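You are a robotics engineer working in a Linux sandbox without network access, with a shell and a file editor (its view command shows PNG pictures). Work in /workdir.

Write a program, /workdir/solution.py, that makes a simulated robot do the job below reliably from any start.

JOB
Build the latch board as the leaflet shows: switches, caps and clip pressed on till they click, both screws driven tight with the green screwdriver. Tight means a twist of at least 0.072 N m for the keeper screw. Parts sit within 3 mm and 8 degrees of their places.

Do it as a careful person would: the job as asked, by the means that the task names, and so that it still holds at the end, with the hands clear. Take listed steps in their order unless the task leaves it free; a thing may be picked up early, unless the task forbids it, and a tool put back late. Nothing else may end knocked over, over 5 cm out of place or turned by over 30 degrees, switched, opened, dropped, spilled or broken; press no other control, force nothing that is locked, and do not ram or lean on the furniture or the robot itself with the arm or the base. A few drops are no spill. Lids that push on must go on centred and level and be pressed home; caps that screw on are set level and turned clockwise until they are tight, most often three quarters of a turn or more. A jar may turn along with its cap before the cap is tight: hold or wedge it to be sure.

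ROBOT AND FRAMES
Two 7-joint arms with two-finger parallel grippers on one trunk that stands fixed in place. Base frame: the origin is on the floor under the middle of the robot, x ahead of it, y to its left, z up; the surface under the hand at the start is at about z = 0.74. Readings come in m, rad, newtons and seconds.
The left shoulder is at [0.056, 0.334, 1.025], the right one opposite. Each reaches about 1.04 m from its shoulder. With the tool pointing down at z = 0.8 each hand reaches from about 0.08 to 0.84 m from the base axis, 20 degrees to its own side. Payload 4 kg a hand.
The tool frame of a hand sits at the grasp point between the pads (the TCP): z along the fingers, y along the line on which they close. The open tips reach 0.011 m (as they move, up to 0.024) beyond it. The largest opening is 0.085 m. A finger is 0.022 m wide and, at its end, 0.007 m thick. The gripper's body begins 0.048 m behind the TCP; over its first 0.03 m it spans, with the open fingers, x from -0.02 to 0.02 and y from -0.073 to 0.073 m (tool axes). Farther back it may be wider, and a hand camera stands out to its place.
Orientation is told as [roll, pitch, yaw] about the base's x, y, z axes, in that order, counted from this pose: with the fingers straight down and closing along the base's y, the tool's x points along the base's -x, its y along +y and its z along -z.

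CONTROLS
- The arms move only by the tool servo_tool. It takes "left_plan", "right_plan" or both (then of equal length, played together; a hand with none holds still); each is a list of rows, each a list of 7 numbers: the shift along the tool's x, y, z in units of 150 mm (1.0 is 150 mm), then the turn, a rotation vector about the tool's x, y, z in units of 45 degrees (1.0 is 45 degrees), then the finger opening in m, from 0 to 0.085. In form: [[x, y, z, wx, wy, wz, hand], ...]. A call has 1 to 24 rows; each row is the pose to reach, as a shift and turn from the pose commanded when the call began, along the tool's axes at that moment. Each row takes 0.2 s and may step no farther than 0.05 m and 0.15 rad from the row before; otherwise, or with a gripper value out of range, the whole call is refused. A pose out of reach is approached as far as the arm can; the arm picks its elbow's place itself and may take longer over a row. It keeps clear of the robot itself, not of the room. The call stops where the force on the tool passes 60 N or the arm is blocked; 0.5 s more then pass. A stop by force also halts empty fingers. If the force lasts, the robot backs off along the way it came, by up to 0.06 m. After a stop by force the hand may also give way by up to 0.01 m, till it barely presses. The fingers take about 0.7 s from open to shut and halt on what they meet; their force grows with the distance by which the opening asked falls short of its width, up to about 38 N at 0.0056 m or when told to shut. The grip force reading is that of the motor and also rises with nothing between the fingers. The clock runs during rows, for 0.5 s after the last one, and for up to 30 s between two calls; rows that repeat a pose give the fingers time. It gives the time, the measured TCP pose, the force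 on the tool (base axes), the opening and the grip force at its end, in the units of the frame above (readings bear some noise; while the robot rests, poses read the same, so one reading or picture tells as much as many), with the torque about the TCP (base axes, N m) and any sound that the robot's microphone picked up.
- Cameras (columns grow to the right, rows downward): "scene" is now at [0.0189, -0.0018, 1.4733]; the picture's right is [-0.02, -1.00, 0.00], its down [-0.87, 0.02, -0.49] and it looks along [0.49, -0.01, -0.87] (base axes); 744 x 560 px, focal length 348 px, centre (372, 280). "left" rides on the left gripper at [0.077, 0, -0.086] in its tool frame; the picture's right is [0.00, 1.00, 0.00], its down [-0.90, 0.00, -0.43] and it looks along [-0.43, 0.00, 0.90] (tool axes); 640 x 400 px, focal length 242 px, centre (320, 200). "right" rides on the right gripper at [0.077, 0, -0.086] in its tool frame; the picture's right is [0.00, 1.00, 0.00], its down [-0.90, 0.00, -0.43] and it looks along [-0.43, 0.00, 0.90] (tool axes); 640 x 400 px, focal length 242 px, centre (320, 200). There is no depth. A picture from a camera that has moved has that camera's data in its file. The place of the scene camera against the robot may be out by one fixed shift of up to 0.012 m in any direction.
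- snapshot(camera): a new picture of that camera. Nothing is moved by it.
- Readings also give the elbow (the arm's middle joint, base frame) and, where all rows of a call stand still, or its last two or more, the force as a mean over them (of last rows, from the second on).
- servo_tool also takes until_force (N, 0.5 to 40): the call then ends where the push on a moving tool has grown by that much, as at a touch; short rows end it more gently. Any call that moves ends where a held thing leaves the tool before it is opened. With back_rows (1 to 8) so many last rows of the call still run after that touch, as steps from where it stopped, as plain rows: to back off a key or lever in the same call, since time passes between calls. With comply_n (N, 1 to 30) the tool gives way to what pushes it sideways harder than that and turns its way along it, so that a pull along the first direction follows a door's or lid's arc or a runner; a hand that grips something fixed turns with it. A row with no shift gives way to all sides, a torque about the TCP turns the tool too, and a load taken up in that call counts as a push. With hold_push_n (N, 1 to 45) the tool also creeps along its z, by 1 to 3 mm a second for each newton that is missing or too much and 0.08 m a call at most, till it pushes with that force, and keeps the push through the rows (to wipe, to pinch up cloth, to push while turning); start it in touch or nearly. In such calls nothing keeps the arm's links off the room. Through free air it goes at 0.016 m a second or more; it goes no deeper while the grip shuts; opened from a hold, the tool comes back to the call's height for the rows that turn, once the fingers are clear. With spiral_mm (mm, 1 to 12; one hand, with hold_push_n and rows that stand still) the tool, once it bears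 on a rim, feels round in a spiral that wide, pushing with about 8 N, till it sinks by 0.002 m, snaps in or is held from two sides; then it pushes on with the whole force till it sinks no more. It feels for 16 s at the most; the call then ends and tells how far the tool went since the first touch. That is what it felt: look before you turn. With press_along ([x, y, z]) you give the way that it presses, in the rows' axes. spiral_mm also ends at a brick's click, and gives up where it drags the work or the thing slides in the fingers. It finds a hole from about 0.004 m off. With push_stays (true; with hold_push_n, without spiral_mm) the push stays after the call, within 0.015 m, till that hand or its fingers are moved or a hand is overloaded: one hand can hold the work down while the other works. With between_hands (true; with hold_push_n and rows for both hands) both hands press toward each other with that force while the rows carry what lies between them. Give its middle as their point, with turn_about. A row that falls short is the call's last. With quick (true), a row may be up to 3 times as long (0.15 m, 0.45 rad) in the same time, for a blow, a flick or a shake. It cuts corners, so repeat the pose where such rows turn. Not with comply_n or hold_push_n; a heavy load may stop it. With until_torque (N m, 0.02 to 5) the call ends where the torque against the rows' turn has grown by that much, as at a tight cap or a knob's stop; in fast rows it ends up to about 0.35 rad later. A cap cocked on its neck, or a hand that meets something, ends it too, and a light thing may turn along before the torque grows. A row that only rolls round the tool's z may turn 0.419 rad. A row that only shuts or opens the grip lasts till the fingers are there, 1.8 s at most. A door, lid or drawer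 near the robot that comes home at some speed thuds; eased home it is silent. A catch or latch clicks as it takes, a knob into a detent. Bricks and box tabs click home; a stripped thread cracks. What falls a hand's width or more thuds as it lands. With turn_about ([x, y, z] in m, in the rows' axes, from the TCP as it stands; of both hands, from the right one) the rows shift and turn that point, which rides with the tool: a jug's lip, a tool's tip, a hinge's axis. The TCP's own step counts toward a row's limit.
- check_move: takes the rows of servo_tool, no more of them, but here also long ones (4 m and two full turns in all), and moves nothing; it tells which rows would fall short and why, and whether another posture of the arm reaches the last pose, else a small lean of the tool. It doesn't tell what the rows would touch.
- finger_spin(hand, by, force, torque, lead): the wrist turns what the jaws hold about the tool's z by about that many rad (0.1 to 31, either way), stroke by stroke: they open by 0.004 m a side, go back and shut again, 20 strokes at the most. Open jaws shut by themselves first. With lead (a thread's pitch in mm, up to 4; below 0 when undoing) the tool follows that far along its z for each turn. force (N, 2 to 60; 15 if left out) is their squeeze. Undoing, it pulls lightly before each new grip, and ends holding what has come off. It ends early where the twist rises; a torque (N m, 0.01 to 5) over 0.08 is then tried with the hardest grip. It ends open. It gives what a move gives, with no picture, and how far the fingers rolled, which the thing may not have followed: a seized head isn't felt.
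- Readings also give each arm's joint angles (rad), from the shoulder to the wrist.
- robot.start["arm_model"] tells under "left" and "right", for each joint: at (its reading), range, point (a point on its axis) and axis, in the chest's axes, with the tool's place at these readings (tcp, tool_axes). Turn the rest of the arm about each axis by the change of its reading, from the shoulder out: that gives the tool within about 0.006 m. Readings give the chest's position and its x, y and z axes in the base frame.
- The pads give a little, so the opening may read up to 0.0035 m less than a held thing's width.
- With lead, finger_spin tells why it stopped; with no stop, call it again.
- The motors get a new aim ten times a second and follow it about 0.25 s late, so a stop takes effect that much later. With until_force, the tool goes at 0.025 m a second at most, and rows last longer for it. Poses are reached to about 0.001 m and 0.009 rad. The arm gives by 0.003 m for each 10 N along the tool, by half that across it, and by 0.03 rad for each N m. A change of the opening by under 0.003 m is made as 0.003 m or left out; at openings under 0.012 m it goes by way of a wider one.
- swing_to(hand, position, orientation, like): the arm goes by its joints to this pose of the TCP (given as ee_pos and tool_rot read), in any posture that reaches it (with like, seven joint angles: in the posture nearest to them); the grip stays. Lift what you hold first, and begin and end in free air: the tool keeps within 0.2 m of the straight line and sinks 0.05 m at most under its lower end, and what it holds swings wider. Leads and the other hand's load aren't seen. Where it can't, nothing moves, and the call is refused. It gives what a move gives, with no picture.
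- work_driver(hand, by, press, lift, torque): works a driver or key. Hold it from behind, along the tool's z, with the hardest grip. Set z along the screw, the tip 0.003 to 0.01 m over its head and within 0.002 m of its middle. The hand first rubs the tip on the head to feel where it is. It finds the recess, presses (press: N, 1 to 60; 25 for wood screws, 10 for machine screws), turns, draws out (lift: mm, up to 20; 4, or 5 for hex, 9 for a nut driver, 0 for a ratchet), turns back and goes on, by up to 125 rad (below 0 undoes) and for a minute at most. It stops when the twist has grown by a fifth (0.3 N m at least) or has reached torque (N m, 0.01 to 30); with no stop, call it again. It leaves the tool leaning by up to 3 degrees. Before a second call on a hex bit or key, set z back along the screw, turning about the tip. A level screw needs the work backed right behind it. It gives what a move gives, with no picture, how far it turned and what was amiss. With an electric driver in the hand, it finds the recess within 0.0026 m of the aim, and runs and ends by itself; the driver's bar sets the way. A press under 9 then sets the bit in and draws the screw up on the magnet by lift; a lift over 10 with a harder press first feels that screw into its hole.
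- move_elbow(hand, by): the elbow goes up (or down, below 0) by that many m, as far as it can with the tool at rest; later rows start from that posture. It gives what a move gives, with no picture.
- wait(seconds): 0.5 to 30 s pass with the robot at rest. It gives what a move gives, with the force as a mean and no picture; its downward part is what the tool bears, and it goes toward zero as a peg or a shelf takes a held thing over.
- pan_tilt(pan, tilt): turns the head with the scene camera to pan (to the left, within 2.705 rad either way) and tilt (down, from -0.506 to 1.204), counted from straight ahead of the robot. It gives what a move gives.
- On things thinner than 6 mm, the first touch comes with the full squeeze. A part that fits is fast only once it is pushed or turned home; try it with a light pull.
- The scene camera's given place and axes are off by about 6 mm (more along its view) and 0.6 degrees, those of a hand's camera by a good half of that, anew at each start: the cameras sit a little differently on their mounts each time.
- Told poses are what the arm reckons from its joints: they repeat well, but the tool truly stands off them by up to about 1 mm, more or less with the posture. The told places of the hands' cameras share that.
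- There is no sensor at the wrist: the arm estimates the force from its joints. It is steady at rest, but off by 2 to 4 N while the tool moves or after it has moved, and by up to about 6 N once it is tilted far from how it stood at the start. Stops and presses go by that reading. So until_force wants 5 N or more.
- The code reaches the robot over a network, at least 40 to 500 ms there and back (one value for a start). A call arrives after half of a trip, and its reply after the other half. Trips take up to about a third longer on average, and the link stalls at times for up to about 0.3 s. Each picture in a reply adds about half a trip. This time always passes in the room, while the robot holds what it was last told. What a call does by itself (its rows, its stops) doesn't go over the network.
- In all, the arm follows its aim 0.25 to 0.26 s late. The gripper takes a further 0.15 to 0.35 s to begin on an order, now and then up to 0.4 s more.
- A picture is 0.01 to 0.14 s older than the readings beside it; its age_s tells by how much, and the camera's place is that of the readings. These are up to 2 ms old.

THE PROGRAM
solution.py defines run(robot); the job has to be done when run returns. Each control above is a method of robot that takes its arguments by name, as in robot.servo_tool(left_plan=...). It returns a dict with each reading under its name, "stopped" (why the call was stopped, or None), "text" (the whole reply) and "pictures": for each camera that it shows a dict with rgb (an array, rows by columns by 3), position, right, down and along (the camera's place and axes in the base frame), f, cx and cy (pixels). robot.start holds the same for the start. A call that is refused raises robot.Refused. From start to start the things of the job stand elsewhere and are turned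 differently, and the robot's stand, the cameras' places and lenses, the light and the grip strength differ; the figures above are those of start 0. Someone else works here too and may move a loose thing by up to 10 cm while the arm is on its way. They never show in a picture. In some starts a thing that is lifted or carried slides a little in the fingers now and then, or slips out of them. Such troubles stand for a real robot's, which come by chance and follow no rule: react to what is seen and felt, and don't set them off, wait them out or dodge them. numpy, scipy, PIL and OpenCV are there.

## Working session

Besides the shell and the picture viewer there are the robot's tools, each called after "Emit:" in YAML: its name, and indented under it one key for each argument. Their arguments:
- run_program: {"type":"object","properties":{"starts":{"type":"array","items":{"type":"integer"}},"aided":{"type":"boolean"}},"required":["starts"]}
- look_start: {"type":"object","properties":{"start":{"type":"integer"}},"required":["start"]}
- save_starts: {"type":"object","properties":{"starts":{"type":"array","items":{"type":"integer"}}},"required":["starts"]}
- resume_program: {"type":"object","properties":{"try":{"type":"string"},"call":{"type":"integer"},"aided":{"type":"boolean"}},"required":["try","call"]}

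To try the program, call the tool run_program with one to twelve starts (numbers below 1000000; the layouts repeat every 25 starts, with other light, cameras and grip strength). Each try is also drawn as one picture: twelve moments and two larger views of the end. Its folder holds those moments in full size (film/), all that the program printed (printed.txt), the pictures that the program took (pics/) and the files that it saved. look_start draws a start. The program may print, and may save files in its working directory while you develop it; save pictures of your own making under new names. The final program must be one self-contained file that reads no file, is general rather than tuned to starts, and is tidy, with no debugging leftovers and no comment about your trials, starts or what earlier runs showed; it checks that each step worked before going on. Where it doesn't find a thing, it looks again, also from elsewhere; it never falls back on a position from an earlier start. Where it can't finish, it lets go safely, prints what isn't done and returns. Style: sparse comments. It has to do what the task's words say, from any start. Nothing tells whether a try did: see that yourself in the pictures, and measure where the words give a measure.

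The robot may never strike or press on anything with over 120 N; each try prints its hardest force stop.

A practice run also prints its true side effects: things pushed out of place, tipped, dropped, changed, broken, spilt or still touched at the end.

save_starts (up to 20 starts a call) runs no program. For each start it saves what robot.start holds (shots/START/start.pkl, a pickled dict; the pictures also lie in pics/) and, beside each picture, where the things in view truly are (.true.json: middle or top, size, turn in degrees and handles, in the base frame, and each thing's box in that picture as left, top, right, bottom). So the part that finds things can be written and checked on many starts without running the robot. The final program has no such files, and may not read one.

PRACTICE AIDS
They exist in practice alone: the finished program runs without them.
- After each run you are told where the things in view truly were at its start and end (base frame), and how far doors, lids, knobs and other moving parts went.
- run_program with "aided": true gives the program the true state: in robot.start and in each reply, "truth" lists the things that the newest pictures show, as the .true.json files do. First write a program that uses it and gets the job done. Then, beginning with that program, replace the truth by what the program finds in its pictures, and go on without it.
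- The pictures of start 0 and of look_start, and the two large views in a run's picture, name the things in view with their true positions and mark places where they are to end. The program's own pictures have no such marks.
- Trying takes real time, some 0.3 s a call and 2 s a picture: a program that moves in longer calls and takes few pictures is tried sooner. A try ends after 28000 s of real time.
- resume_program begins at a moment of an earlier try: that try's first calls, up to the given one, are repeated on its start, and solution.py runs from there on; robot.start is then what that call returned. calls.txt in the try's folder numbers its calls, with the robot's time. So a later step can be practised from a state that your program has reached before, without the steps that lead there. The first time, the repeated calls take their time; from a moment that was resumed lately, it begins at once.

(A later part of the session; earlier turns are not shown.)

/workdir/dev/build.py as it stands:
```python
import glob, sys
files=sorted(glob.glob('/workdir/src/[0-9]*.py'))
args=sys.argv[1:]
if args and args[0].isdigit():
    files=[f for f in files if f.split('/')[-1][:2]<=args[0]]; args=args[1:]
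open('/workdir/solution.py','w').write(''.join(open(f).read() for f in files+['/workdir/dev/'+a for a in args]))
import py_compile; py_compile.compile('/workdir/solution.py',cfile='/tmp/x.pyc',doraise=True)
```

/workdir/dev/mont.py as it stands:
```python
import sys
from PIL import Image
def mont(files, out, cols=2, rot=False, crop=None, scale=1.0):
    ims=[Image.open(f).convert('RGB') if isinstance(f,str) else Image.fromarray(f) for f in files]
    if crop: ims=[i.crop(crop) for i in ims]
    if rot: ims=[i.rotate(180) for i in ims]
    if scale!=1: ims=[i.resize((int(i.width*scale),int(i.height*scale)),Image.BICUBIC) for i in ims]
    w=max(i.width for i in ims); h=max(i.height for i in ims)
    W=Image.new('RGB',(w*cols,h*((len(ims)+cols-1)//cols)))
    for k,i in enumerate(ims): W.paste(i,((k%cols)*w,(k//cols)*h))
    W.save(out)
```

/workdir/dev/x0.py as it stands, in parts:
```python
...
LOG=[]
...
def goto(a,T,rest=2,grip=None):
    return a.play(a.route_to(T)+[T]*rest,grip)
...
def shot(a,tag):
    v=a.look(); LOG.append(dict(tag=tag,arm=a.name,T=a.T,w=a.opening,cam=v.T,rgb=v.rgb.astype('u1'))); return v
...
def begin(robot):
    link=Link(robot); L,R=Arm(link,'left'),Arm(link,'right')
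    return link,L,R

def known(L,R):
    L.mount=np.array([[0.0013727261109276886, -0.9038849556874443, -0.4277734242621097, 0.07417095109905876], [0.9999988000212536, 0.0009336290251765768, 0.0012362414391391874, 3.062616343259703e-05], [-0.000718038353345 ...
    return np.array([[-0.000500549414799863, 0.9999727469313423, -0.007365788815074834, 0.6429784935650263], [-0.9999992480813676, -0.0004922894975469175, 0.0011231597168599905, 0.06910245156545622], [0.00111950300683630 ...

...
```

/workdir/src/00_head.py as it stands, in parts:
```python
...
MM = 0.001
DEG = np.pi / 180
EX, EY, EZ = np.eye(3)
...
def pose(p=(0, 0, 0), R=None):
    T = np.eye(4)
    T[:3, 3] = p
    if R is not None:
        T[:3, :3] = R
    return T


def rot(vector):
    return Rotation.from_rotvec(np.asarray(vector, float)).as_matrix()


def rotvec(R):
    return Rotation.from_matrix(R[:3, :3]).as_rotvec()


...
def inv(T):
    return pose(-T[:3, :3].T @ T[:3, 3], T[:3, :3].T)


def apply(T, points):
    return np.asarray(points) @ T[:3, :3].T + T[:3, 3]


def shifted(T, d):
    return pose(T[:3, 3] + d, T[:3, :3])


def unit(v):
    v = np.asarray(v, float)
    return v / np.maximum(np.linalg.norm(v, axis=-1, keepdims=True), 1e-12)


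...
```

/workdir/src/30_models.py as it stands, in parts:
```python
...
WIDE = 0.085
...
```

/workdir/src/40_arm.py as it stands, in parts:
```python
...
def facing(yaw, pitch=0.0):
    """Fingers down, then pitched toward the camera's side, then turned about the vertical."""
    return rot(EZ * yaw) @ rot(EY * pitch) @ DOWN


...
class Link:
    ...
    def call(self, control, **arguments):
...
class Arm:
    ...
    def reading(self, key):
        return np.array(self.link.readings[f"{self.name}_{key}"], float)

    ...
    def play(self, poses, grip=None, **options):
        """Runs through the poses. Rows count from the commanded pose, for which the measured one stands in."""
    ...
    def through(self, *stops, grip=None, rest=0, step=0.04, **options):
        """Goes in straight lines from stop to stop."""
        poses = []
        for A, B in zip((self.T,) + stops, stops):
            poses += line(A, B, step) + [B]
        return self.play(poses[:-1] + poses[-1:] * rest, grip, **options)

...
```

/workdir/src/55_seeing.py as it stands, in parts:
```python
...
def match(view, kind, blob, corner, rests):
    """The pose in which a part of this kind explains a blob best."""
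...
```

View /tmp/a.png

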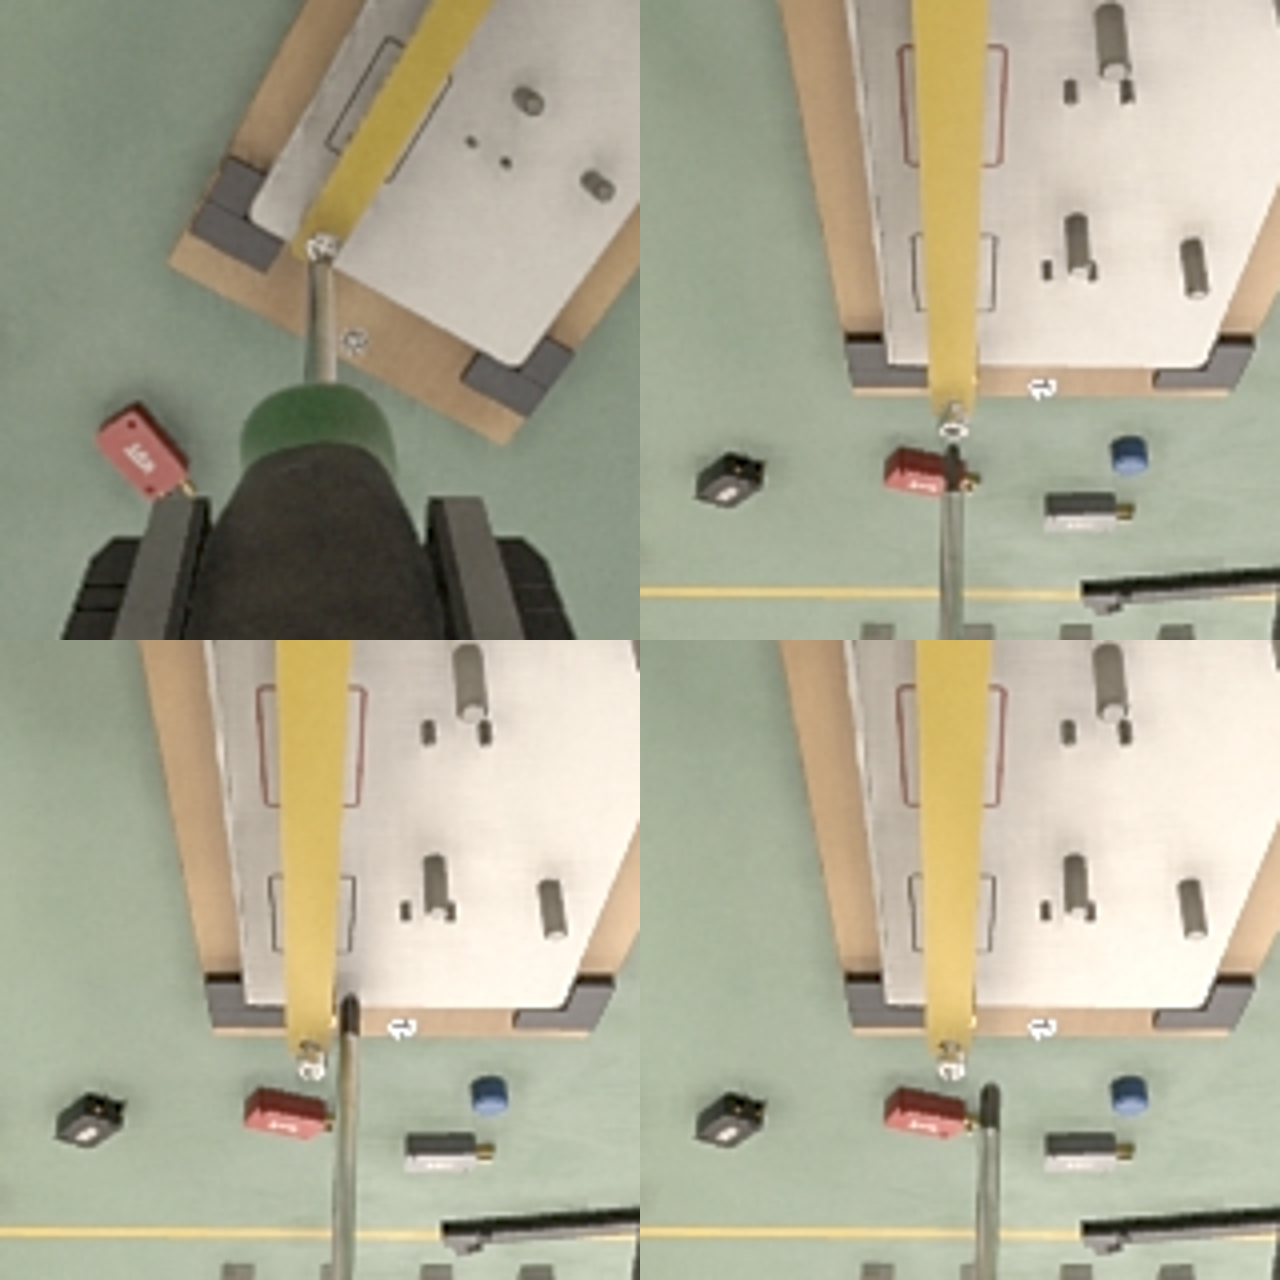

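```bash
cd /workdir; ls runs/011_start0/film runs/010_start0/film; python - <<'E'
import sys; sys.path.insert(0,'dev')
from mont import mont
import glob
f=sorted(glob.glob('runs/011_start0/film/*.png'))[-4:]+sorted(glob.glob('runs/010_start0/film/*.png'))[-4:]
from PIL import Image
print(Image.open(f[0]).size)
mont(f,'/tmp/a.png',4,crop=(240,60,440,280),scale=2)
E
```

```text
runs/010_start0/film:
00_124s.png
01_135s.png
02_144s.png
03_152s.png
04_161s.png
05_174s.png
06_174s.png
07_188s.png
08_219s.png
09_236s.png
10_250s.png
11_250s.png

runs/011_start0/film:
00_124s.png
01_134s.png
02_134s.png
03_142s.png
04_150s.png
05_158s.png
06_158s.png
07_166s.png
08_176s.png
09_248s.png
10_248s.png
11_250s.png
(640, 400)
```

View /tmp/a.png

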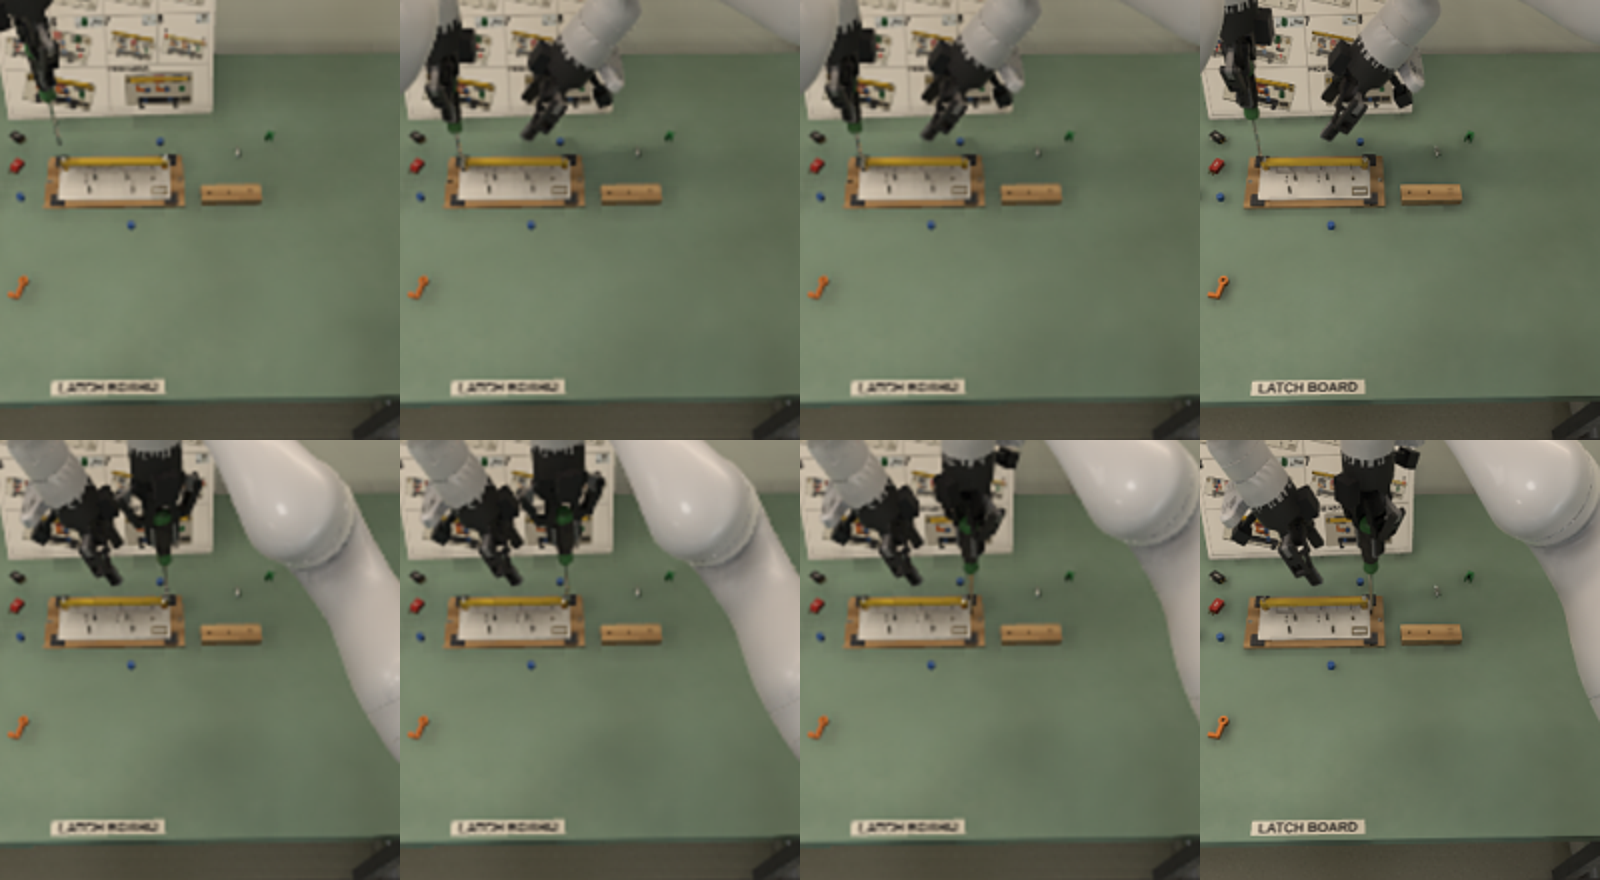

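```bash
cd /workdir; cat > dev/x7.py <<'E'

def run(robot):
    try: run1(robot)
    finally: pickle.dump(LOG,open('log.pkl','wb'))
def run1(robot):
    link,L,R=begin(robot); known(L,R); t,g=L,R; t.grip=0.0
    tip=np.array([0.69,0.82,157.18])*MM
    T0=t.T; p0=apply(T0,tip); print('tip',p0*1000)
    def st(tag,r):
        shot(g,'over'); tr=[(x['centre'],x['yaw'],x['tilt']) for x in link.readings.get('truth',[]) if 'keeper screw' in x['name'] and x['centre'][1]>0.1]
        s=[l for l in r['text'].split('\n') if not re.match(r'(left|right)[_ ]|chest|head pan|time|stops so far|hardest',l)]
        print(tag,'tip',(apply(t.T,tip)-p0)*1000,'r',rotvec(t.T@inv(T0))/DEG,'F',t.reading('wrist_force'),'M',t.reading('moment'),'q7',t.reading('joint angles')[6],tr,' | '.join(s)[:150])
    r=link.call('wait',seconds=0.5); st('rest',r)
    r=t.through(shifted(T0,-EZ*0.012),until_force=5,step=0.002); st('touch',r)
    r=t.play([t.T]*6,hold_push_n=8); st('push',r)
    def roll(a,step=0.2,**o):
        T=t.T; p=apply(T,tip); n=int(np.ceil(abs(a)/step))
        return t.play([pose(p,rot(-EZ*a*(k+1)/n))@pose(-p)@T for k in range(n)],**o)
    for k in range(4):
        r=roll(0.5,hold_push_n=8); st('roll',r)
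    r=t.through(shifted(t.T,EZ*0.008),rest=2); st('lift',r)
E
python dev/build.py 55 x0.py x7.py
```

```text
(no output)
```

Emit:
resume_program:
  try: "011_start0"
  call: 109
  aided: true

```text
start 0: the program ran to its end; ended at 202 s after 16 calls; force stops 0; side effects: lb driver is still touched; picture: runs/012_start0/film.png
truly, at the start (base frame, m): cam lever middle [0.417, 0.224, 0.744], turned -12.0 degrees; cam lever middle [0.852, 0.365, 0.744], turned 9.0 degrees; latch slide middle [0.542, 0.4, 0.744], turned -166.0 degrees; return spring middle [0.716, -0.169, 0.745], turned 4.0 degrees; keeper bar middle [0.787, -0.095, 0.744], turned 89.0 degrees; black microswitch middle [0.759, 0.267, 0.745], turned -128.0 degrees; red microswitch middle [0.682, 0.264, 0.745], turned 154.0 degrees; grey microswitch middle [0.617, 0.299, 0.745], turned -178.0 degrees; push cap middle [0.745, -0.017, 0.745], turned 166.0 degrees; push cap middle [0.608, 0.245, 0.745], turned 118.0 degrees; push cap middle [0.541, 0.039, 0.745], turned 137.0 degrees; push cap middle [0.508, 0.3, 0.745], turned 147.0 degrees; wire clip middle [0.753, -0.236, 0.747], turned 153.0 degrees; keeper screw middle [0.472, 0.086, 0.743], turned 158.0 degrees; keeper screw middle [0.528, 0.093, 0.743], turned 16.0 degrees; screw rest middle [0.605, -0.145, 0.749], turned -90.0 degrees
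truly, at the end (base frame, m): cam lever middle [0.417, 0.224, 0.744], turned -12.0 degrees; cam lever middle [0.852, 0.365, 0.744], turned 9.0 degrees; latch slide middle [0.542, 0.4, 0.744], turned -166.0 degrees; return spring middle [0.716, -0.169, 0.745], turned 4.0 degrees; keeper bar middle [0.673, 0.071, 0.765], turned 90.0 degrees; black microswitch middle [0.759, 0.267, 0.745], turned -128.0 degrees; red microswitch middle [0.682, 0.264, 0.745], turned 154.0 degrees; grey microswitch middle [0.617, 0.299, 0.745], turned -178.0 degrees; push cap middle [0.745, -0.017, 0.745], turned 166.0 degrees; push cap middle [0.608, 0.245, 0.745], turned 118.0 degrees; push cap middle [0.541, 0.039, 0.745], turned 137.0 degrees; push cap middle [0.508, 0.3, 0.745], turned 147.0 degrees; wire clip middle [0.753, -0.236, 0.747], turned 153.0 degrees; keeper screw middle [0.673, -0.024, 0.771], turned 148.0 degrees; keeper screw middle [0.673, 0.165, 0.768], turned 10.0 degrees; green screwdriver middle [0.674, 0.167, 0.88], turned 104.0 degrees
tip [673.2  163.03 784.42]
rest tip [ 0.  -0.1  0. ] r [0. 0. 0.] F [0.6 0.3 0.1] M [-0.02  0.03 -0.04] q7 0.618 [([0.673, 0.164, 0.768], 93.0, 0)] 
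touch tip [ 0.2 -0.2 -5.5] r [0. 0. 0.] F [0.9 0.3 1.3] M [0.   0.19 0.02] q7 0.616 [([0.673, 0.164, 0.768], 93.0, 0)] stopped in row 7 (left hand): the force on the tool changed by as much as was asked; the commanded pose now lies on the row's line, as far along as th
push tip [ 0.32 -0.25 -5.6 ] r [-0.13 -0.01 -0.  ] F [-0.3  0.1  8.7] M [0.02 0.36 0.02] q7 0.618 [([0.673, 0.164, 0.768], 93.0, 0)] 
roll tip [-0.06 -0.53 -5.4 ] r [ -0.13   0.02 -28.76] F [-1.   2.1  8.8] M [-0.16  0.13 -0.04] q7 1.087 [([0.673, 0.164, 0.768], 68.0, 0)] 
roll tip [-0.25 -0.3  -5.4 ] r [ -0.06   0.06 -57.35] F [0.2 1.5 9.4] M [-0.26  0.24 -0.06] q7 1.557 [([0.673, 0.164, 0.768], 54.0, 0)] 
roll tip [-0.26 -0.07 -6.59] r [  0.01   0.32 -86.  ] F [ 0.2 -0.9  7.9] M [ 0.31  0.26 -0.01] q7 2.026 [([0.674, 0.164, 0.768], 38.0, 0)] 
roll tip [-0.24  0.43 -6.68] r [   0.19    0.52 -114.48] F [0.4 2.3 6.6] M [-0.26  0.35 -0.03] q7 2.492 [([0.674, 0.164, 0.768], 10.0, 0)] 
lift tip [-0.14  0.53 -3.88] r [   0.19    0.52 -114.48] F [ 1.9  1.8 -1.1] M [-0.23  0.24 -0.08] q7 2.494 [([0.673, 0.165, 0.768], 10.0, 0)]
```

```bash
cd /workdir; cat > dev/x8.py <<'E'

def run(robot):
    try: run1(robot)
    finally: pickle.dump(LOG,open('log.pkl','wb'))
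def run1(robot):
    link,L,R=begin(robot); known(L,R); t,g=L,R; t.grip=0.0
    tip=np.array([0.69,0.82,157.18])*MM
    T0=t.T; p0=apply(T0,tip); print('tip',p0*1000)
    def st(tag,r,look=True):
        if look: shot(g,'over')
        tr=[(x['centre'],x['yaw']) for x in link.readings.get('truth',[]) if 'keeper screw' in x['name'] and x['centre'][1]>0.1] if look else ''
        s=[l for l in r['text'].split('\n') if not re.match(r'(left|right)[_ ]|chest|head pan|time|stops so far|hardest',l)]
        print(tag,round(r['time']),(apply(t.T,tip)-p0)*1000,'F',t.reading('wrist_force'),'Mz',t.reading('moment')[2],'q',t.reading('joint angles')[[2,6]],tr,' | '.join(s)[:110])
    def rows(steps,**o):
        return link.call('servo_tool',left_plan=[[0,0,z/0.15,0,0,a/(np.pi/4),0.0] for z,a in steps],turn_about=[float(x) for x in tip],**o)
    def rolls(a,z=0,step=0.4): 
        n=int(np.ceil(abs(a)/step)); return [(z,a*(k+1)/n) for k in range(n)]
    r=rows(rolls(-2.9)); st('back',r)
    r=rows([(0.002*k,0) for k in range(1,7)],until_force=5); st('touch',r)
    for k in range(13):
        q=t.reading('joint angles')[6]
        r=rows([(0,0)]*2+rolls(1.5*np.pi,step=0.3),hold_push_n=10,until_torque=0.15); st('roll',r)
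        if r['stopped']: break
        r=rows([(-0.011,0)]*2+rolls(-1.5*np.pi,-0.011)+[(-0.011,-1.5*np.pi),(-0.006,-1.5*np.pi),(-0.003,-1.5*np.pi)]); st('back',r,False)
    for k in range(8):
        r=rows(rolls(0.1,step=0.05),hold_push_n=10); st('more',r)
    r=t.through(shifted(t.T,EZ*0.02),rest=2); st('lift',r)
E
python dev/build.py 55 x0.py x8.py
```

```text
(no output)
```

Emit:
resume_program:
  try: "011_start0"
  call: 109
  aided: true

```text
start 0: the program ran to its end; ended at 212 s after 24 calls; force stops 0; side effects: lb driver is still touched; picture: runs/013_start0/film.png
truly, at the start (base frame, m): cam lever middle [0.417, 0.224, 0.744], turned -12.0 degrees; cam lever middle [0.852, 0.365, 0.744], turned 9.0 degrees; latch slide middle [0.542, 0.4, 0.744], turned -166.0 degrees; return spring middle [0.716, -0.169, 0.745], turned 4.0 degrees; keeper bar middle [0.787, -0.095, 0.744], turned 89.0 degrees; black microswitch middle [0.759, 0.267, 0.745], turned -128.0 degrees; red microswitch middle [0.682, 0.264, 0.745], turned 154.0 degrees; grey microswitch middle [0.617, 0.299, 0.745], turned -178.0 degrees; push cap middle [0.745, -0.017, 0.745], turned 166.0 degrees; push cap middle [0.608, 0.245, 0.745], turned 118.0 degrees; push cap middle [0.541, 0.039, 0.745], turned 137.0 degrees; push cap middle [0.508, 0.3, 0.745], turned 147.0 degrees; wire clip middle [0.753, -0.236, 0.747], turned 153.0 degrees; keeper screw middle [0.472, 0.086, 0.743], turned 158.0 degrees; keeper screw middle [0.528, 0.093, 0.743], turned 16.0 degrees; screw rest middle [0.605, -0.145, 0.749], turned -90.0 degrees
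truly, at the end (base frame, m): cam lever middle [0.417, 0.224, 0.744], turned -12.0 degrees; cam lever middle [0.852, 0.365, 0.744], turned 9.0 degrees; latch slide middle [0.542, 0.4, 0.744], turned -166.0 degrees; keeper bar middle [0.673, 0.071, 0.765], turned 90.0 degrees; black microswitch middle [0.759, 0.267, 0.745], turned -128.0 degrees; red microswitch middle [0.682, 0.264, 0.745], turned 154.0 degrees; grey microswitch middle [0.617, 0.299, 0.745], turned -178.0 degrees; push cap middle [0.745, -0.017, 0.745], turned 166.0 degrees; push cap middle [0.608, 0.245, 0.745], turned 118.0 degrees; push cap middle [0.541, 0.039, 0.745], turned 137.0 degrees; push cap middle [0.508, 0.3, 0.745], turned 147.0 degrees; wire clip middle [0.753, -0.236, 0.747], turned 153.0 degrees; keeper screw middle [0.672, -0.024, 0.771], turned 147.0 degrees; keeper screw middle [0.672, 0.165, 0.768], turned -53.0 degrees; green screwdriver middle [0.671, 0.164, 0.889], turned -145.0 degrees; latch board middle [0.645, 0.071, 0.756], turned -90.0 degrees
tip [673.38 162.79 784.63]
back 188 [ 0.02  0.88 -0.3 ] F [ 0.2  1.2 -0.3] Mz -0.03 q [ 0.97 -1.76] [([0.673, 0.164, 0.768], 93.0)] 
touch 191 [-0.17  1.48 -5.9 ] F [1.2 1.9 0.4] Mz -0.07 q [ 0.97 -1.76] [([0.673, 0.164, 0.768], 93.0)] stopped in row 6 (left hand): the force on the tool changed by as much as was asked; the commanded pose now li
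roll 197 [ 0.8  -0.06 -6.9 ] F [-1.3  1.4 -0.1] Mz 0.0 q [0.53 0.13] [([0.673, 0.164, 0.768], -8.0)] stopped in row 10 (left hand): the torque grew by the amount asked; the commanded pose is now the measured one
more 198 [ 0.63 -0.33 -7.  ] F [-1.5  2.   9.5] Mz -0.05 q [0.51 0.22] [([0.673, 0.164, 0.768], -13.0)] 
more 200 [ 1.05 -0.64 -7.  ] F [-2.   0.5  9.3] Mz 0.02 q [0.48 0.32] [([0.673, 0.164, 0.768], -19.0)] 
more 201 [ 1.39 -0.91 -6.99] F [-1.5  0.4  8.8] Mz 0.02 q [0.46 0.41] [([0.673, 0.164, 0.768], -25.0)] 
more 203 [ 1.45 -1.02 -7.19] F [-2.3  0.8  9.1] Mz -0.03 q [0.44 0.5 ] [([0.674, 0.164, 0.768], -30.0)] 
more 205 [ 1.68 -1.31 -7.19] F [-2.5  2.3 10.7] Mz -0.07 q [0.41 0.59] [([0.674, 0.164, 0.768], -36.0)] 
more 206 [ 1.45 -1.33 -7.2 ] F [-2.   0.7 10.7] Mz -0.04 q [0.39 0.68] [([0.674, 0.164, 0.768], -41.0)] 
more 208 [ 1.71 -1.51 -7.19] F [-1.5  1.6  8.7] Mz -0.04 q [0.37 0.77] [([0.674, 0.164, 0.768], -47.0)] 
more 210 [ 1.39 -1.74 -7.19] F [-1.8  0.4  9.7] Mz 0.02 q [0.35 0.87] [([0.674, 0.164, 0.767], -53.0)] 
lift 212 [1.01 0.02 4.5 ] F [ 1.   1.9 -0.4] Mz -0.03 q [0.35 0.86] [([0.672, 0.165, 0.768], -53.0)]
```

```bash
cd /workdir; python - <<'E'
s=open('dev/x8.py').read()
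a=s.index("    r=rows(rolls(-2.9))")
s=s[:a]+"""    r=rows(rolls(-1.5)); st('back',r)
    r=rows([(0.002*k,0) for k in range(1,7)],until_force=5); st('touch',r)
    for k in range(18):
        r=rows([(0,0)]*2+rolls(np.pi,step=0.3),hold_push_n=10,until_torque=0.5); st('roll',r)
        if r['stopped'] or 'heard' in r['text']: break
        r=rows([(-0.011,0)]*2+rolls(-np.pi,-0.011)+[(-0.011,-np.pi),(-0.006,-np.pi),(-0.003,-np.pi)])
    r=t.through(shifted(t.T,EZ*0.02),rest=2); st('lift',r)
"""
open('dev/x8.py','w').write(s)
E
python dev/build.py 55 x0.py x8.py
```

```text
(no output)
```

Emit:
resume_program:
  try: "011_start0"
  call: 109
  aided: true

```text
start 0: the program ran to its end; ended at 330 s after 44 calls; force stops 0; side effects: lb driver is still touched; picture: runs/014_start0/film.png
truly, at the start (base frame, m): cam lever middle [0.417, 0.224, 0.744], turned -12.0 degrees; cam lever middle [0.852, 0.365, 0.744], turned 9.0 degrees; latch slide middle [0.542, 0.4, 0.744], turned -166.0 degrees; return spring middle [0.716, -0.169, 0.745], turned 4.0 degrees; keeper bar middle [0.787, -0.095, 0.744], turned 89.0 degrees; black microswitch middle [0.759, 0.267, 0.745], turned -128.0 degrees; red microswitch middle [0.682, 0.264, 0.745], turned 154.0 degrees; grey microswitch middle [0.617, 0.299, 0.745], turned -178.0 degrees; push cap middle [0.745, -0.017, 0.745], turned 166.0 degrees; push cap middle [0.608, 0.245, 0.745], turned 118.0 degrees; push cap middle [0.541, 0.039, 0.745], turned 137.0 degrees; push cap middle [0.508, 0.3, 0.745], turned 147.0 degrees; wire clip middle [0.753, -0.236, 0.747], turned 153.0 degrees; keeper screw middle [0.472, 0.086, 0.743], turned 158.0 degrees; keeper screw middle [0.528, 0.093, 0.743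], turned 16.0 degrees; screw rest middle [0.605, -0.145, 0.749], turned -90.0 degrees
truly, at the end (base frame, m): cam lever middle [0.417, 0.224, 0.744], turned -12.0 degrees; cam lever middle [0.852, 0.365, 0.744], turned 9.0 degrees; latch slide middle [0.542, 0.4, 0.744], turned -166.0 degrees; keeper bar middle [0.673, 0.071, 0.765], turned 90.0 degrees; black microswitch middle [0.759, 0.267, 0.745], turned -128.0 degrees; red microswitch middle [0.682, 0.264, 0.745], turned 154.0 degrees; grey microswitch middle [0.617, 0.299, 0.745], turned -178.0 degrees; push cap middle [0.745, -0.017, 0.745], turned 166.0 degrees; push cap middle [0.608, 0.245, 0.745], turned 118.0 degrees; push cap middle [0.541, 0.039, 0.745], turned 137.0 degrees; push cap middle [0.508, 0.3, 0.745], turned 147.0 degrees; wire clip middle [0.753, -0.236, 0.747], turned 153.0 degrees; keeper screw middle [0.671, -0.025, 0.77], turned 145.0 degrees; keeper screw middle [0.673, 0.165, 0.763], turned 46.0 degrees; green screwdriver middle [0.671, 0.163, 0.891], turned -137.0 degrees; latch board middle [0.645, 0.071, 0.756], turned -90.0 degrees
tip [673.38 162.79 784.63]
back 187 [ 0.  -0.2  0.7] F [ 1.1  0.8 -0.1] Mz -0.08 q [ 0.69 -0.45] [([0.673, 0.164, 0.768], 93.0)] 
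touch 189 [ 0.39  0.98 -5.9 ] F [0.4 2.  1.2] Mz -0.03 q [ 0.69 -0.45] [([0.673, 0.164, 0.768], 93.0)] stopped in row 6 (left hand): the force on the tool changed by as much as was asked; the commanded pose now li
roll 196 [-0.54  0.2  -7.1 ] F [-2.9  1.6  7.7] Mz 0.05 q [-0.03  2.41] [([0.674, 0.164, 0.767], -60.0)] 
roll 207 [-0.46  0.2  -7.5 ] F [-2.1  0.9  9.2] Mz -0.06 q [0.27 2.53] [([0.674, 0.164, 0.767], 121.0)] 
roll 218 [-0.37  0.23 -8.11] F [-1.2  0.1  8.4] Mz -0.02 q [0.28 2.53] [([0.674, 0.164, 0.767], -59.0)] 
roll 229 [-0.03  0.62 -8.4 ] F [-1.   0.1  9.1] Mz -0.04 q [0.34 2.56] [([0.674, 0.164, 0.766], 121.0)] 
roll 240 [-0.5   0.35 -9.  ] F [-1.8  1.5  8.7] Mz -0.04 q [0.3  2.54] [([0.674, 0.164, 0.766], -58.0)] 
roll 252 [-0.09  0.32 -9.31] F [-1.3  0.9 10.8] Mz 0.04 q [0.35 2.56] [([0.674, 0.164, 0.765], 122.0)] 
roll 263 [-0.31  0.69 -9.71] F [-1.8 -0.2 11.3] Mz -0.1 q [0.31 2.55] [([0.674, 0.164, 0.765], -58.0)] 
roll 274 [ -0.28   0.94 -10.2 ] F [-0.2  2.  10.3] Mz 0.05 q [0.37 2.57] [([0.674, 0.164, 0.765], 122.0)] 
roll 285 [ -0.41   0.96 -10.71] F [-2.3  1.3 12.6] Mz -0.04 q [0.26 2.52] [([0.674, 0.164, 0.764], -57.0)] 
roll 296 [ -0.22   0.58 -11.01] F [-2.6  2.  10.9] Mz 0.17 q [0.25 2.52] [([0.674, 0.164, 0.764], 123.0)] 
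roll 307 [ -0.32   0.07 -11.61] F [-0.9  2.7  9.1] Mz -0.03 q [0.24 2.52] [([0.674, 0.164, 0.764], -57.0)] 
roll 318 [ -0.28   0.69 -11.7 ] F [-3.   0.8 11.2] Mz -0.09 q [0.21 2.51] [([0.674, 0.164, 0.763], 124.0)] 
roll 327 [  0.1    0.35 -12.11] F [ 0.1  3.1 -1.9] Mz 0.04 q [0.54 0.91] [([0.673, 0.164, 0.763], 46.0)] stopped in row 8 (left hand): the torque grew by the amount asked; the commanded pose is now the measured one
lift 329 [0.83 0.04 7.89] F [ 0.7  2.2 -1.7] Mz 0.01 q [0.54 0.9 ] [([0.673, 0.165, 0.763], 46.0)]
```

```bash
cd /workdir; tail -7 runs/014_start0/calls.txt; python - <<'E'
s=open('dev/x8.py').read()
a=s.index("    r=rows(rolls(-1.5))")
s=s[:a].replace("' | '.join(s)[:110]","re.sub(r'the commanded pose[^|]*','',' | '.join(s))[:150]")+"""    r=rows([(0,0)]*3,hold_push_n=10); st('push',r)
    for k in range(26):
        r=rows(rolls(0.1 if k>3 else 0.2,step=0.1)+[(0,0.1 if k>3 else 0.2)]*0,hold_push_n=10); st('roll',r)
        if r['stopped'] or 'heard' in r['text']: break
    r=t.through(shifted(t.T,EZ*0.02),rest=2); st('lift',r)
"""
open('dev/x9.py','w').write(s)
E
python dev/build.py 55 x0.py x9.py
```

```text
147 318.5 s servo_tool
148 318.8 s snapshot
149 323.8 s servo_tool
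150 327.4 s servo_tool
151 327.7 s snapshot
152 329.2 s servo_tool
153 329.5 s snapshot
```

Emit:
resume_program:
  try: "014_start0"
  call: 149
  aided: true

```text
start 0: the program ran to its end; ended at 366 s after 56 calls; force stops 0; side effects: lb driver is still touched; picture: runs/015_start0/film.png
truly, at the start (base frame, m): cam lever middle [0.417, 0.224, 0.744], turned -12.0 degrees; cam lever middle [0.852, 0.365, 0.744], turned 9.0 degrees; latch slide middle [0.542, 0.4, 0.744], turned -166.0 degrees; return spring middle [0.716, -0.169, 0.745], turned 4.0 degrees; keeper bar middle [0.787, -0.095, 0.744], turned 89.0 degrees; black microswitch middle [0.759, 0.267, 0.745], turned -128.0 degrees; red microswitch middle [0.682, 0.264, 0.745], turned 154.0 degrees; grey microswitch middle [0.617, 0.299, 0.745], turned -178.0 degrees; push cap middle [0.745, -0.017, 0.745], turned 166.0 degrees; push cap middle [0.608, 0.245, 0.745], turned 118.0 degrees; push cap middle [0.541, 0.039, 0.745], turned 137.0 degrees; push cap middle [0.508, 0.3, 0.745], turned 147.0 degrees; wire clip middle [0.753, -0.236, 0.747], turned 153.0 degrees; keeper screw middle [0.472, 0.086, 0.743], turned 158.0 degrees; keeper screw middle [0.528, 0.093, 0.743], turned 16.0 degrees; screw rest middle [0.605, -0.145, 0.749], turned -90.0 degrees
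truly, at the end (base frame, m): cam lever middle [0.417, 0.224, 0.744], turned -12.0 degrees; cam lever middle [0.852, 0.365, 0.744], turned 9.0 degrees; latch slide middle [0.542, 0.4, 0.744], turned -166.0 degrees; keeper bar middle [0.673, 0.071, 0.773], turned 88.0 degrees; black microswitch middle [0.759, 0.267, 0.745], turned -128.0 degrees; red microswitch middle [0.682, 0.264, 0.745], turned 154.0 degrees; grey microswitch middle [0.617, 0.299, 0.745], turned -178.0 degrees; push cap middle [0.745, -0.017, 0.745], turned 166.0 degrees; push cap middle [0.608, 0.245, 0.745], turned 118.0 degrees; push cap middle [0.541, 0.039, 0.745], turned 137.0 degrees; push cap middle [0.508, 0.3, 0.745], turned 147.0 degrees; wire clip middle [0.753, -0.236, 0.747], turned 153.0 degrees; keeper screw middle [0.667, -0.025, 0.775], turned 141.0 degrees; keeper screw middle [0.676, 0.165, 0.774], turned -40.0 degrees; green screwdriver middle [0.673, 0.167, 0.883], turned 131.0 degrees; latch board middle [0.646, 0.072, 0.762], turned -91.0 degrees
] [([0.674, 0.164, 0.763], 94.0)] 
roll 332 [ 0.16 -0.57 -0.01] F [-2.7  1.5 10.9] Mz 0.05 q [0.69 0.34] [([0.674, 0.164, 0.763], 83.0)] 
roll 334 [ 0.5  -0.56 -0.28] F [-0.6  2.  10.4] Mz 0.24 q [0.66 0.44] [([0.673, 0.164, 0.763], 78.0)] 
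roll 335 [ 0.36 -0.69 -0.3 ] F [0.3 2.6 8. ] Mz 0.32 q [0.64 0.53] [([0.673, 0.164, 0.763], 72.0)] 
roll 336 [ 0.62 -0.44 -0.2 ] F [0.6 0.7 9.8] Mz 0.32 q [0.61 0.62] [([0.674, 0.164, 0.763], 66.0)] 
roll 338 [ 0.1  -0.85 -0.2 ] F [ 1.1  2.6 10.7] Mz 0.3 q [0.59 0.71] [([0.674, 0.164, 0.763], 61.0)] 
roll 339 [ 0.35 -0.87 -0.09] F [-0.7 -0.3  9.5] Mz 0.37 q [0.57 0.8 ] [([0.674, 0.164, 0.763], 55.0)] 
roll 341 [ 0.35 -1.02 -0.2 ] F [-0.4  0.7 11.6] Mz 0.36 q [0.55 0.89] [([0.674, 0.164, 0.763], 50.0)] 
roll 342 [ 0.29 -1.19 -0.19] F [-1.9  0.1  9.9] Mz 0.38 q [0.52 0.98] [([0.674, 0.164, 0.763], 44.0)] 
roll 344 [ 0.41 -1.16 -0.2 ] F [-2.3  0.7 10.8] Mz 0.33 q [0.5  1.07] [([0.674, 0.164, 0.763], 38.0)] 
roll 345 [-0.01 -1.21 -0.1 ] F [ 0.4  1.4 10.2] Mz 0.52 q [0.48 1.16] [([0.674, 0.164, 0.763], 33.0)] 
roll 347 [-0.01 -1.37 -0.  ] F [ 0.7 -0.1  9.7] Mz 0.6 q [0.46 1.25] [([0.674, 0.164, 0.763], 27.0)] 
roll 348 [ 0.04 -1.28 -0.09] F [ 0.4  0.7 11.1] Mz 0.56 q [0.43 1.34] [([0.674, 0.164, 0.763], 22.0)] 
roll 350 [ 0.04 -1.63 -0.21] F [ 0.7  1.4 10.7] Mz 0.54 q [0.41 1.42] [([0.674, 0.164, 0.763], 16.0)] 
roll 351 [-0.62 -1.32 -0.1 ] F [0.1 1.5 9.8] Mz 0.67 q [0.38 1.52] [([0.674, 0.164, 0.763], 10.0)] 
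roll 352 [-0.74 -1.36 -0.09] F [-1.2  0.4  8.6] Mz 0.7 q [0.36 1.61] [([0.674, 0.164, 0.763], 5.0)] 
roll 354 [-0.74 -1.27 -0.09] F [ 0.2 -0.2  8.5] Mz 0.72 q [0.34 1.7 ] [([0.674, 0.164, 0.763], -1.0)] 
roll 355 [-0.8  -1.16 -0.2 ] F [-0.4  0.3 10. ] Mz 0.82 q [0.31 1.78] [([0.674, 0.164, 0.763], -6.0)] 
roll 357 [-0.54 -0.91 -0.2 ] F [-0.5 -0.7  9.7] Mz 0.81 q [0.29 1.87] [([0.674, 0.164, 0.763], -12.0)] 
roll 358 [-0.46 -0.63 -0.2 ] F [-1.1 -0.5  9.2] Mz 0.88 q [0.27 1.96] [([0.674, 0.164, 0.763], -17.0)] 
roll 360 [-0.12 -0.51 -0.1 ] F [-2.6 -0.4  8.1] Mz 0.91 q [0.24 2.06] [([0.674, 0.164, 0.763], -23.0)] 
roll 361 [ 0.42 -0.27 -0.3 ] F [-1.3  0.9 10.7] Mz 0.95 q [0.22 2.14] [([0.674, 0.164, 0.763], -28.0)] 
roll 363 [ 0.31 -0.23 -0.21] F [ 0.5 -0.9  9.3] Mz 0.94 q [0.2  2.23] [([0.674, 0.164, 0.763], -34.0)] 
roll 364 [ 0.02 -0.4  -0.3 ] F [ 1.6 -1.3  9.3] Mz 1.04 q [0.17 2.32] [([0.674, 0.164, 0.763], -39.0)] 
lift 366 [ 1.79 -0.42 10.69] F [ 4.  -1.2 -1. ] Mz 0.4 q [0.16 2.34] [([0.676, 0.165, 0.774], -40.0)]
```

```bash
cd /workdir; python - <<'E'
s=open('dev/x9.py').read()
a=s.index("    r=rows([(0,0)]*3,hold_push_n=10)")
s=s[:a].replace("x['centre'][1]>0.1","x['centre'][1]<0.1").replace("(x['centre'],x['yaw'])","(x['centre'],x['yaw'],x['tilt'])")+"""    head=np.array([0.6731,-0.0245,0.778]); p0=head
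    goto(g,pose(head+[0,-0.15,0.07],facing(90*DEG,-45*DEG)),grip=WIDE)
    u=unit((head-t.shoulder)*[1,1,0]); Rr=rot(np.cross(-EZ,u)*8*DEG)@facing(150*DEG); T=pose(head+EZ*0.008-Rr@tip,Rr)
    t.through(shifted(t.T,EZ*0.02)); goto(t,shifted(T,EZ*0.02)); r=t.through(T,rest=2); st('over',r); print(t.reading('joint angles'),t.T[:3,2]); shot(t,'over')
    r=rows([(0.002*k,0) for k in range(1,7)],until_force=5); st('touch',r)
    r=rows([(0,0)]*2+rolls(np.pi,step=0.3),hold_push_n=10,until_torque=0.4); st('roll',r)
    for k in range(16):
        r=rows([(-0.011,0)]*2+rolls(-np.pi,-0.011)+[(-0.011,-np.pi),(-0.006,-np.pi),(-0.002,-np.pi),(0,-np.pi)])
        r=rows([(0.0004*a/np.pi,a) for z,a in rolls(np.pi,step=0.3)],until_torque=0.4); st('roll',r)
        if r['stopped'] or 'heard' in r['text']: break
    r=rows(rolls(0.15,step=0.05),hold_push_n=10); st('more',r)
    r=rows([(0,-0.05)]*2); st('ease',r)
    r=t.through(shifted(t.T,EZ*0.02),rest=2); st('lift',r)
"""
open('dev/x10.py','w').write(s)
E
python dev/build.py 55 x0.py x10.py
```

```text
(no output)
```

Emit:
resume_program:
  try: "011_start0"
  call: 109
  aided: true

```text
start 0: the program ran to its end; ended at 340 s after 64 calls; force stops 0; side effects: lb driver is still touched; picture: runs/016_start0/film.png
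truly, at the start (base frame, m): cam lever middle [0.417, 0.224, 0.744], turned -12.0 degrees; cam lever middle [0.852, 0.365, 0.744], turned 9.0 degrees; latch slide middle [0.542, 0.4, 0.744], turned -166.0 degrees; return spring middle [0.716, -0.169, 0.745], turned 4.0 degrees; keeper bar middle [0.787, -0.095, 0.744], turned 89.0 degrees; black microswitch middle [0.759, 0.267, 0.745], turned -128.0 degrees; red microswitch middle [0.682, 0.264, 0.745], turned 154.0 degrees; grey microswitch middle [0.617, 0.299, 0.745], turned -178.0 degrees; push cap middle [0.745, -0.017, 0.745], turned 166.0 degrees; push cap middle [0.608, 0.245, 0.745], turned 118.0 degrees; push cap middle [0.541, 0.039, 0.745], turned 137.0 degrees; push cap middle [0.508, 0.3, 0.745], turned 147.0 degrees; wire clip middle [0.753, -0.236, 0.747], turned 153.0 degrees; keeper screw middle [0.472, 0.086, 0.743], turned 158.0 degrees; keeper screw middle [0.528, 0.093, 0.743], turned 16.0 degrees; screw rest middle [0.605, -0.145, 0.749], turned -90.0 degrees
truly, at the end (base frame, m): cam lever middle [0.417, 0.224, 0.744], turned -12.0 degrees; cam lever middle [0.852, 0.365, 0.744], turned 9.0 degrees; latch slide middle [0.542, 0.4, 0.744], turned -166.0 degrees; return spring middle [0.716, -0.169, 0.745], turned 4.0 degrees; keeper bar middle [0.672, 0.069, 0.765], turned 89.0 degrees; black microswitch middle [0.759, 0.267, 0.745], turned -128.0 degrees; red microswitch middle [0.682, 0.264, 0.745], turned 154.0 degrees; grey microswitch middle [0.617, 0.299, 0.745], turned -178.0 degrees; push cap middle [0.745, -0.017, 0.745], turned 166.0 degrees; push cap middle [0.608, 0.245, 0.745], turned 118.0 degrees; push cap middle [0.541, 0.039, 0.745], turned 137.0 degrees; push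 cap middle [0.508, 0.3, 0.745], turned 147.0 degrees; wire clip middle [0.753, -0.236, 0.747], turned 153.0 degrees; keeper screw middle [0.671, -0.026, 0.768], turned 93.0 degrees; keeper screw middle [0.673, 0.164, 0.768], turned 93.0 degrees; green screwdriver middle [0.672, -0.018, 0.865], turned -10.0 degrees
 0.4   0.93 -0.36  0.79  0.31  1.32 -0.13] [ 0.13 -0.07 -0.99]
touch 195 [ 1.35 -0.21  2.72] F [ 1.3 -0.2 -1.2] Mz -0.05 q [-0.36 -0.13] [([0.672, -0.025, 0.768], 135.0, 15)] stopped in row 6 (left hand): the force on the tool changed by as much as was asked; 
roll 201 [  9.73  -5.12 -24.73] F [1.9 0.7 9.2] Mz -0.06 q [-0.84  2.81] [([0.67, -0.025, 0.768], 106.0, 19)] 
roll 210 [  7.56   0.01 -25.68] F [2.  1.6 9.5] Mz 0.02 q [-1.28  2.68] [([0.67, -0.026, 0.768], 99.0, 19)] 
roll 218 [  8.02   0.42 -25.82] F [0.5 1.7 9. ] Mz -0.05 q [-1.39  2.67] [([0.67, -0.026, 0.768], 93.0, 19)] 
roll 227 [  8.87   0.   -26.02] F [0.3 2.2 8.7] Mz 0.06 q [-1.28  2.69] [([0.67, -0.026, 0.768], 93.0, 19)] 
roll 235 [  8.96   0.41 -25.86] F [-2.1  2.4  9.3] Mz 0.1 q [-1.38  2.66] [([0.67, -0.026, 0.768], 92.0, 19)] 
roll 243 [  8.73  -0.6  -25.99] F [-0.6  4.2  8. ] Mz 0.08 q [-1.28  2.69] [([0.67, -0.026, 0.768], 92.0, 19)] 
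roll 251 [  8.9    1.08 -26.41] F [-0.5  3.8 12. ] Mz 0.07 q [-1.38  2.66] [([0.67, -0.026, 0.768], 92.0, 19)] 
roll 260 [  9.22   0.48 -26.27] F [-0.4  3.4 11. ] Mz 0.0 q [-1.28  2.69] [([0.671, -0.026, 0.768], 93.0, 19)] 
roll 268 [  8.79   2.37 -26.06] F [-0.4  4.4 12.1] Mz -0.02 q [-1.37  2.67] [([0.671, -0.026, 0.768], 93.0, 19)] 
roll 276 [  9.65   0.68 -26.17] F [ 1.3  4.7 13.5] Mz 0.0 q [-1.28  2.68] [([0.671, -0.026, 0.768], 92.0, 19)] 
roll 284 [  8.39   2.27 -26.44] F [-2.3  4.  14.3] Mz 0.09 q [-1.36  2.67] [([0.671, -0.026, 0.768], 92.0, 19)] 
roll 293 [  8.88   1.6  -26.09] F [ 0.6  2.5 15.8] Mz 0.09 q [-1.27  2.69] [([0.671, -0.026, 0.768], 92.0, 19)] 
roll 301 [  8.44   1.55 -26.29] F [ 0.1  4.7 16. ] Mz 0.08 q [-1.37  2.67] [([0.671, -0.026, 0.768], 93.0, 19)] 
roll 309 [  8.58   2.13 -26.23] F [ 0.5  4.4 18.1] Mz 0.02 q [-1.27  2.69] [([0.671, -0.026, 0.768], 93.0, 19)] 
roll 317 [  9.02   2.26 -26.13] F [-0.8  5.9 15. ] Mz 0.0 q [-1.37  2.67] [([0.671, -0.026, 0.768], 93.0, 19)] 
roll 326 [  9.46   1.74 -26.26] F [-1.7  6.3 17.2] Mz 0.02 q [-1.27  2.68] [([0.671, -0.026, 0.768], 92.0, 19)] 
roll 334 [  8.96   2.72 -26.01] F [-0.8  6.8 19.7] Mz 0.12 q [-1.37  2.67] [([0.671, -0.026, 0.768], 92.0, 19)] 
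more 336 [  9.32   2.05 -26.11] F [ 1.3  5.5 10. ] Mz 0.08 q [-1.38  2.82] [([0.671, -0.026, 0.768], 93.0, 19)] 
ease 337 [  9.61   1.76 -26.14] F [2.  5.9 9.6] Mz 0.12 q [-1.37  2.77] [([0.671, -0.026, 0.768], 93.0, 19)] 
lift 339 [  6.31  -1.49 -12.32] F [ 0.7  1.4 -2.1] Mz -0.09 q [-1.38  2.81] [([0.671, -0.026, 0.768], 93.0, 19)]
```

```bash
cd /workdir; python - <<'E'
s=open('dev/x10.py').read()
s=s.replace("x['centre'][1]<0.1","x['centre'][1]>0.1").replace("head=np.array([0.6731,-0.0245,0.778])","head=np.array([0.6733,0.1638,0.778])")
s=s.replace("    goto(g,pose(head+[0,-0.15,0.07],facing(90*DEG,-45*DEG)),grip=WIDE)\n","")
s=s.replace("facing(150*DEG)","facing(170*DEG)").replace("*8*DEG","*9*DEG")
s=s.replace("if r['stopped'] or 'heard' in r['text']: break","if r['stopped'] or 'heard' in r['text'] or apply(t.T,tip)[2]<0.765: break")
open('dev/x10.py','w').write(s)
E
python dev/build.py 55 x0.py x10.py
```

```text
(no output)
```

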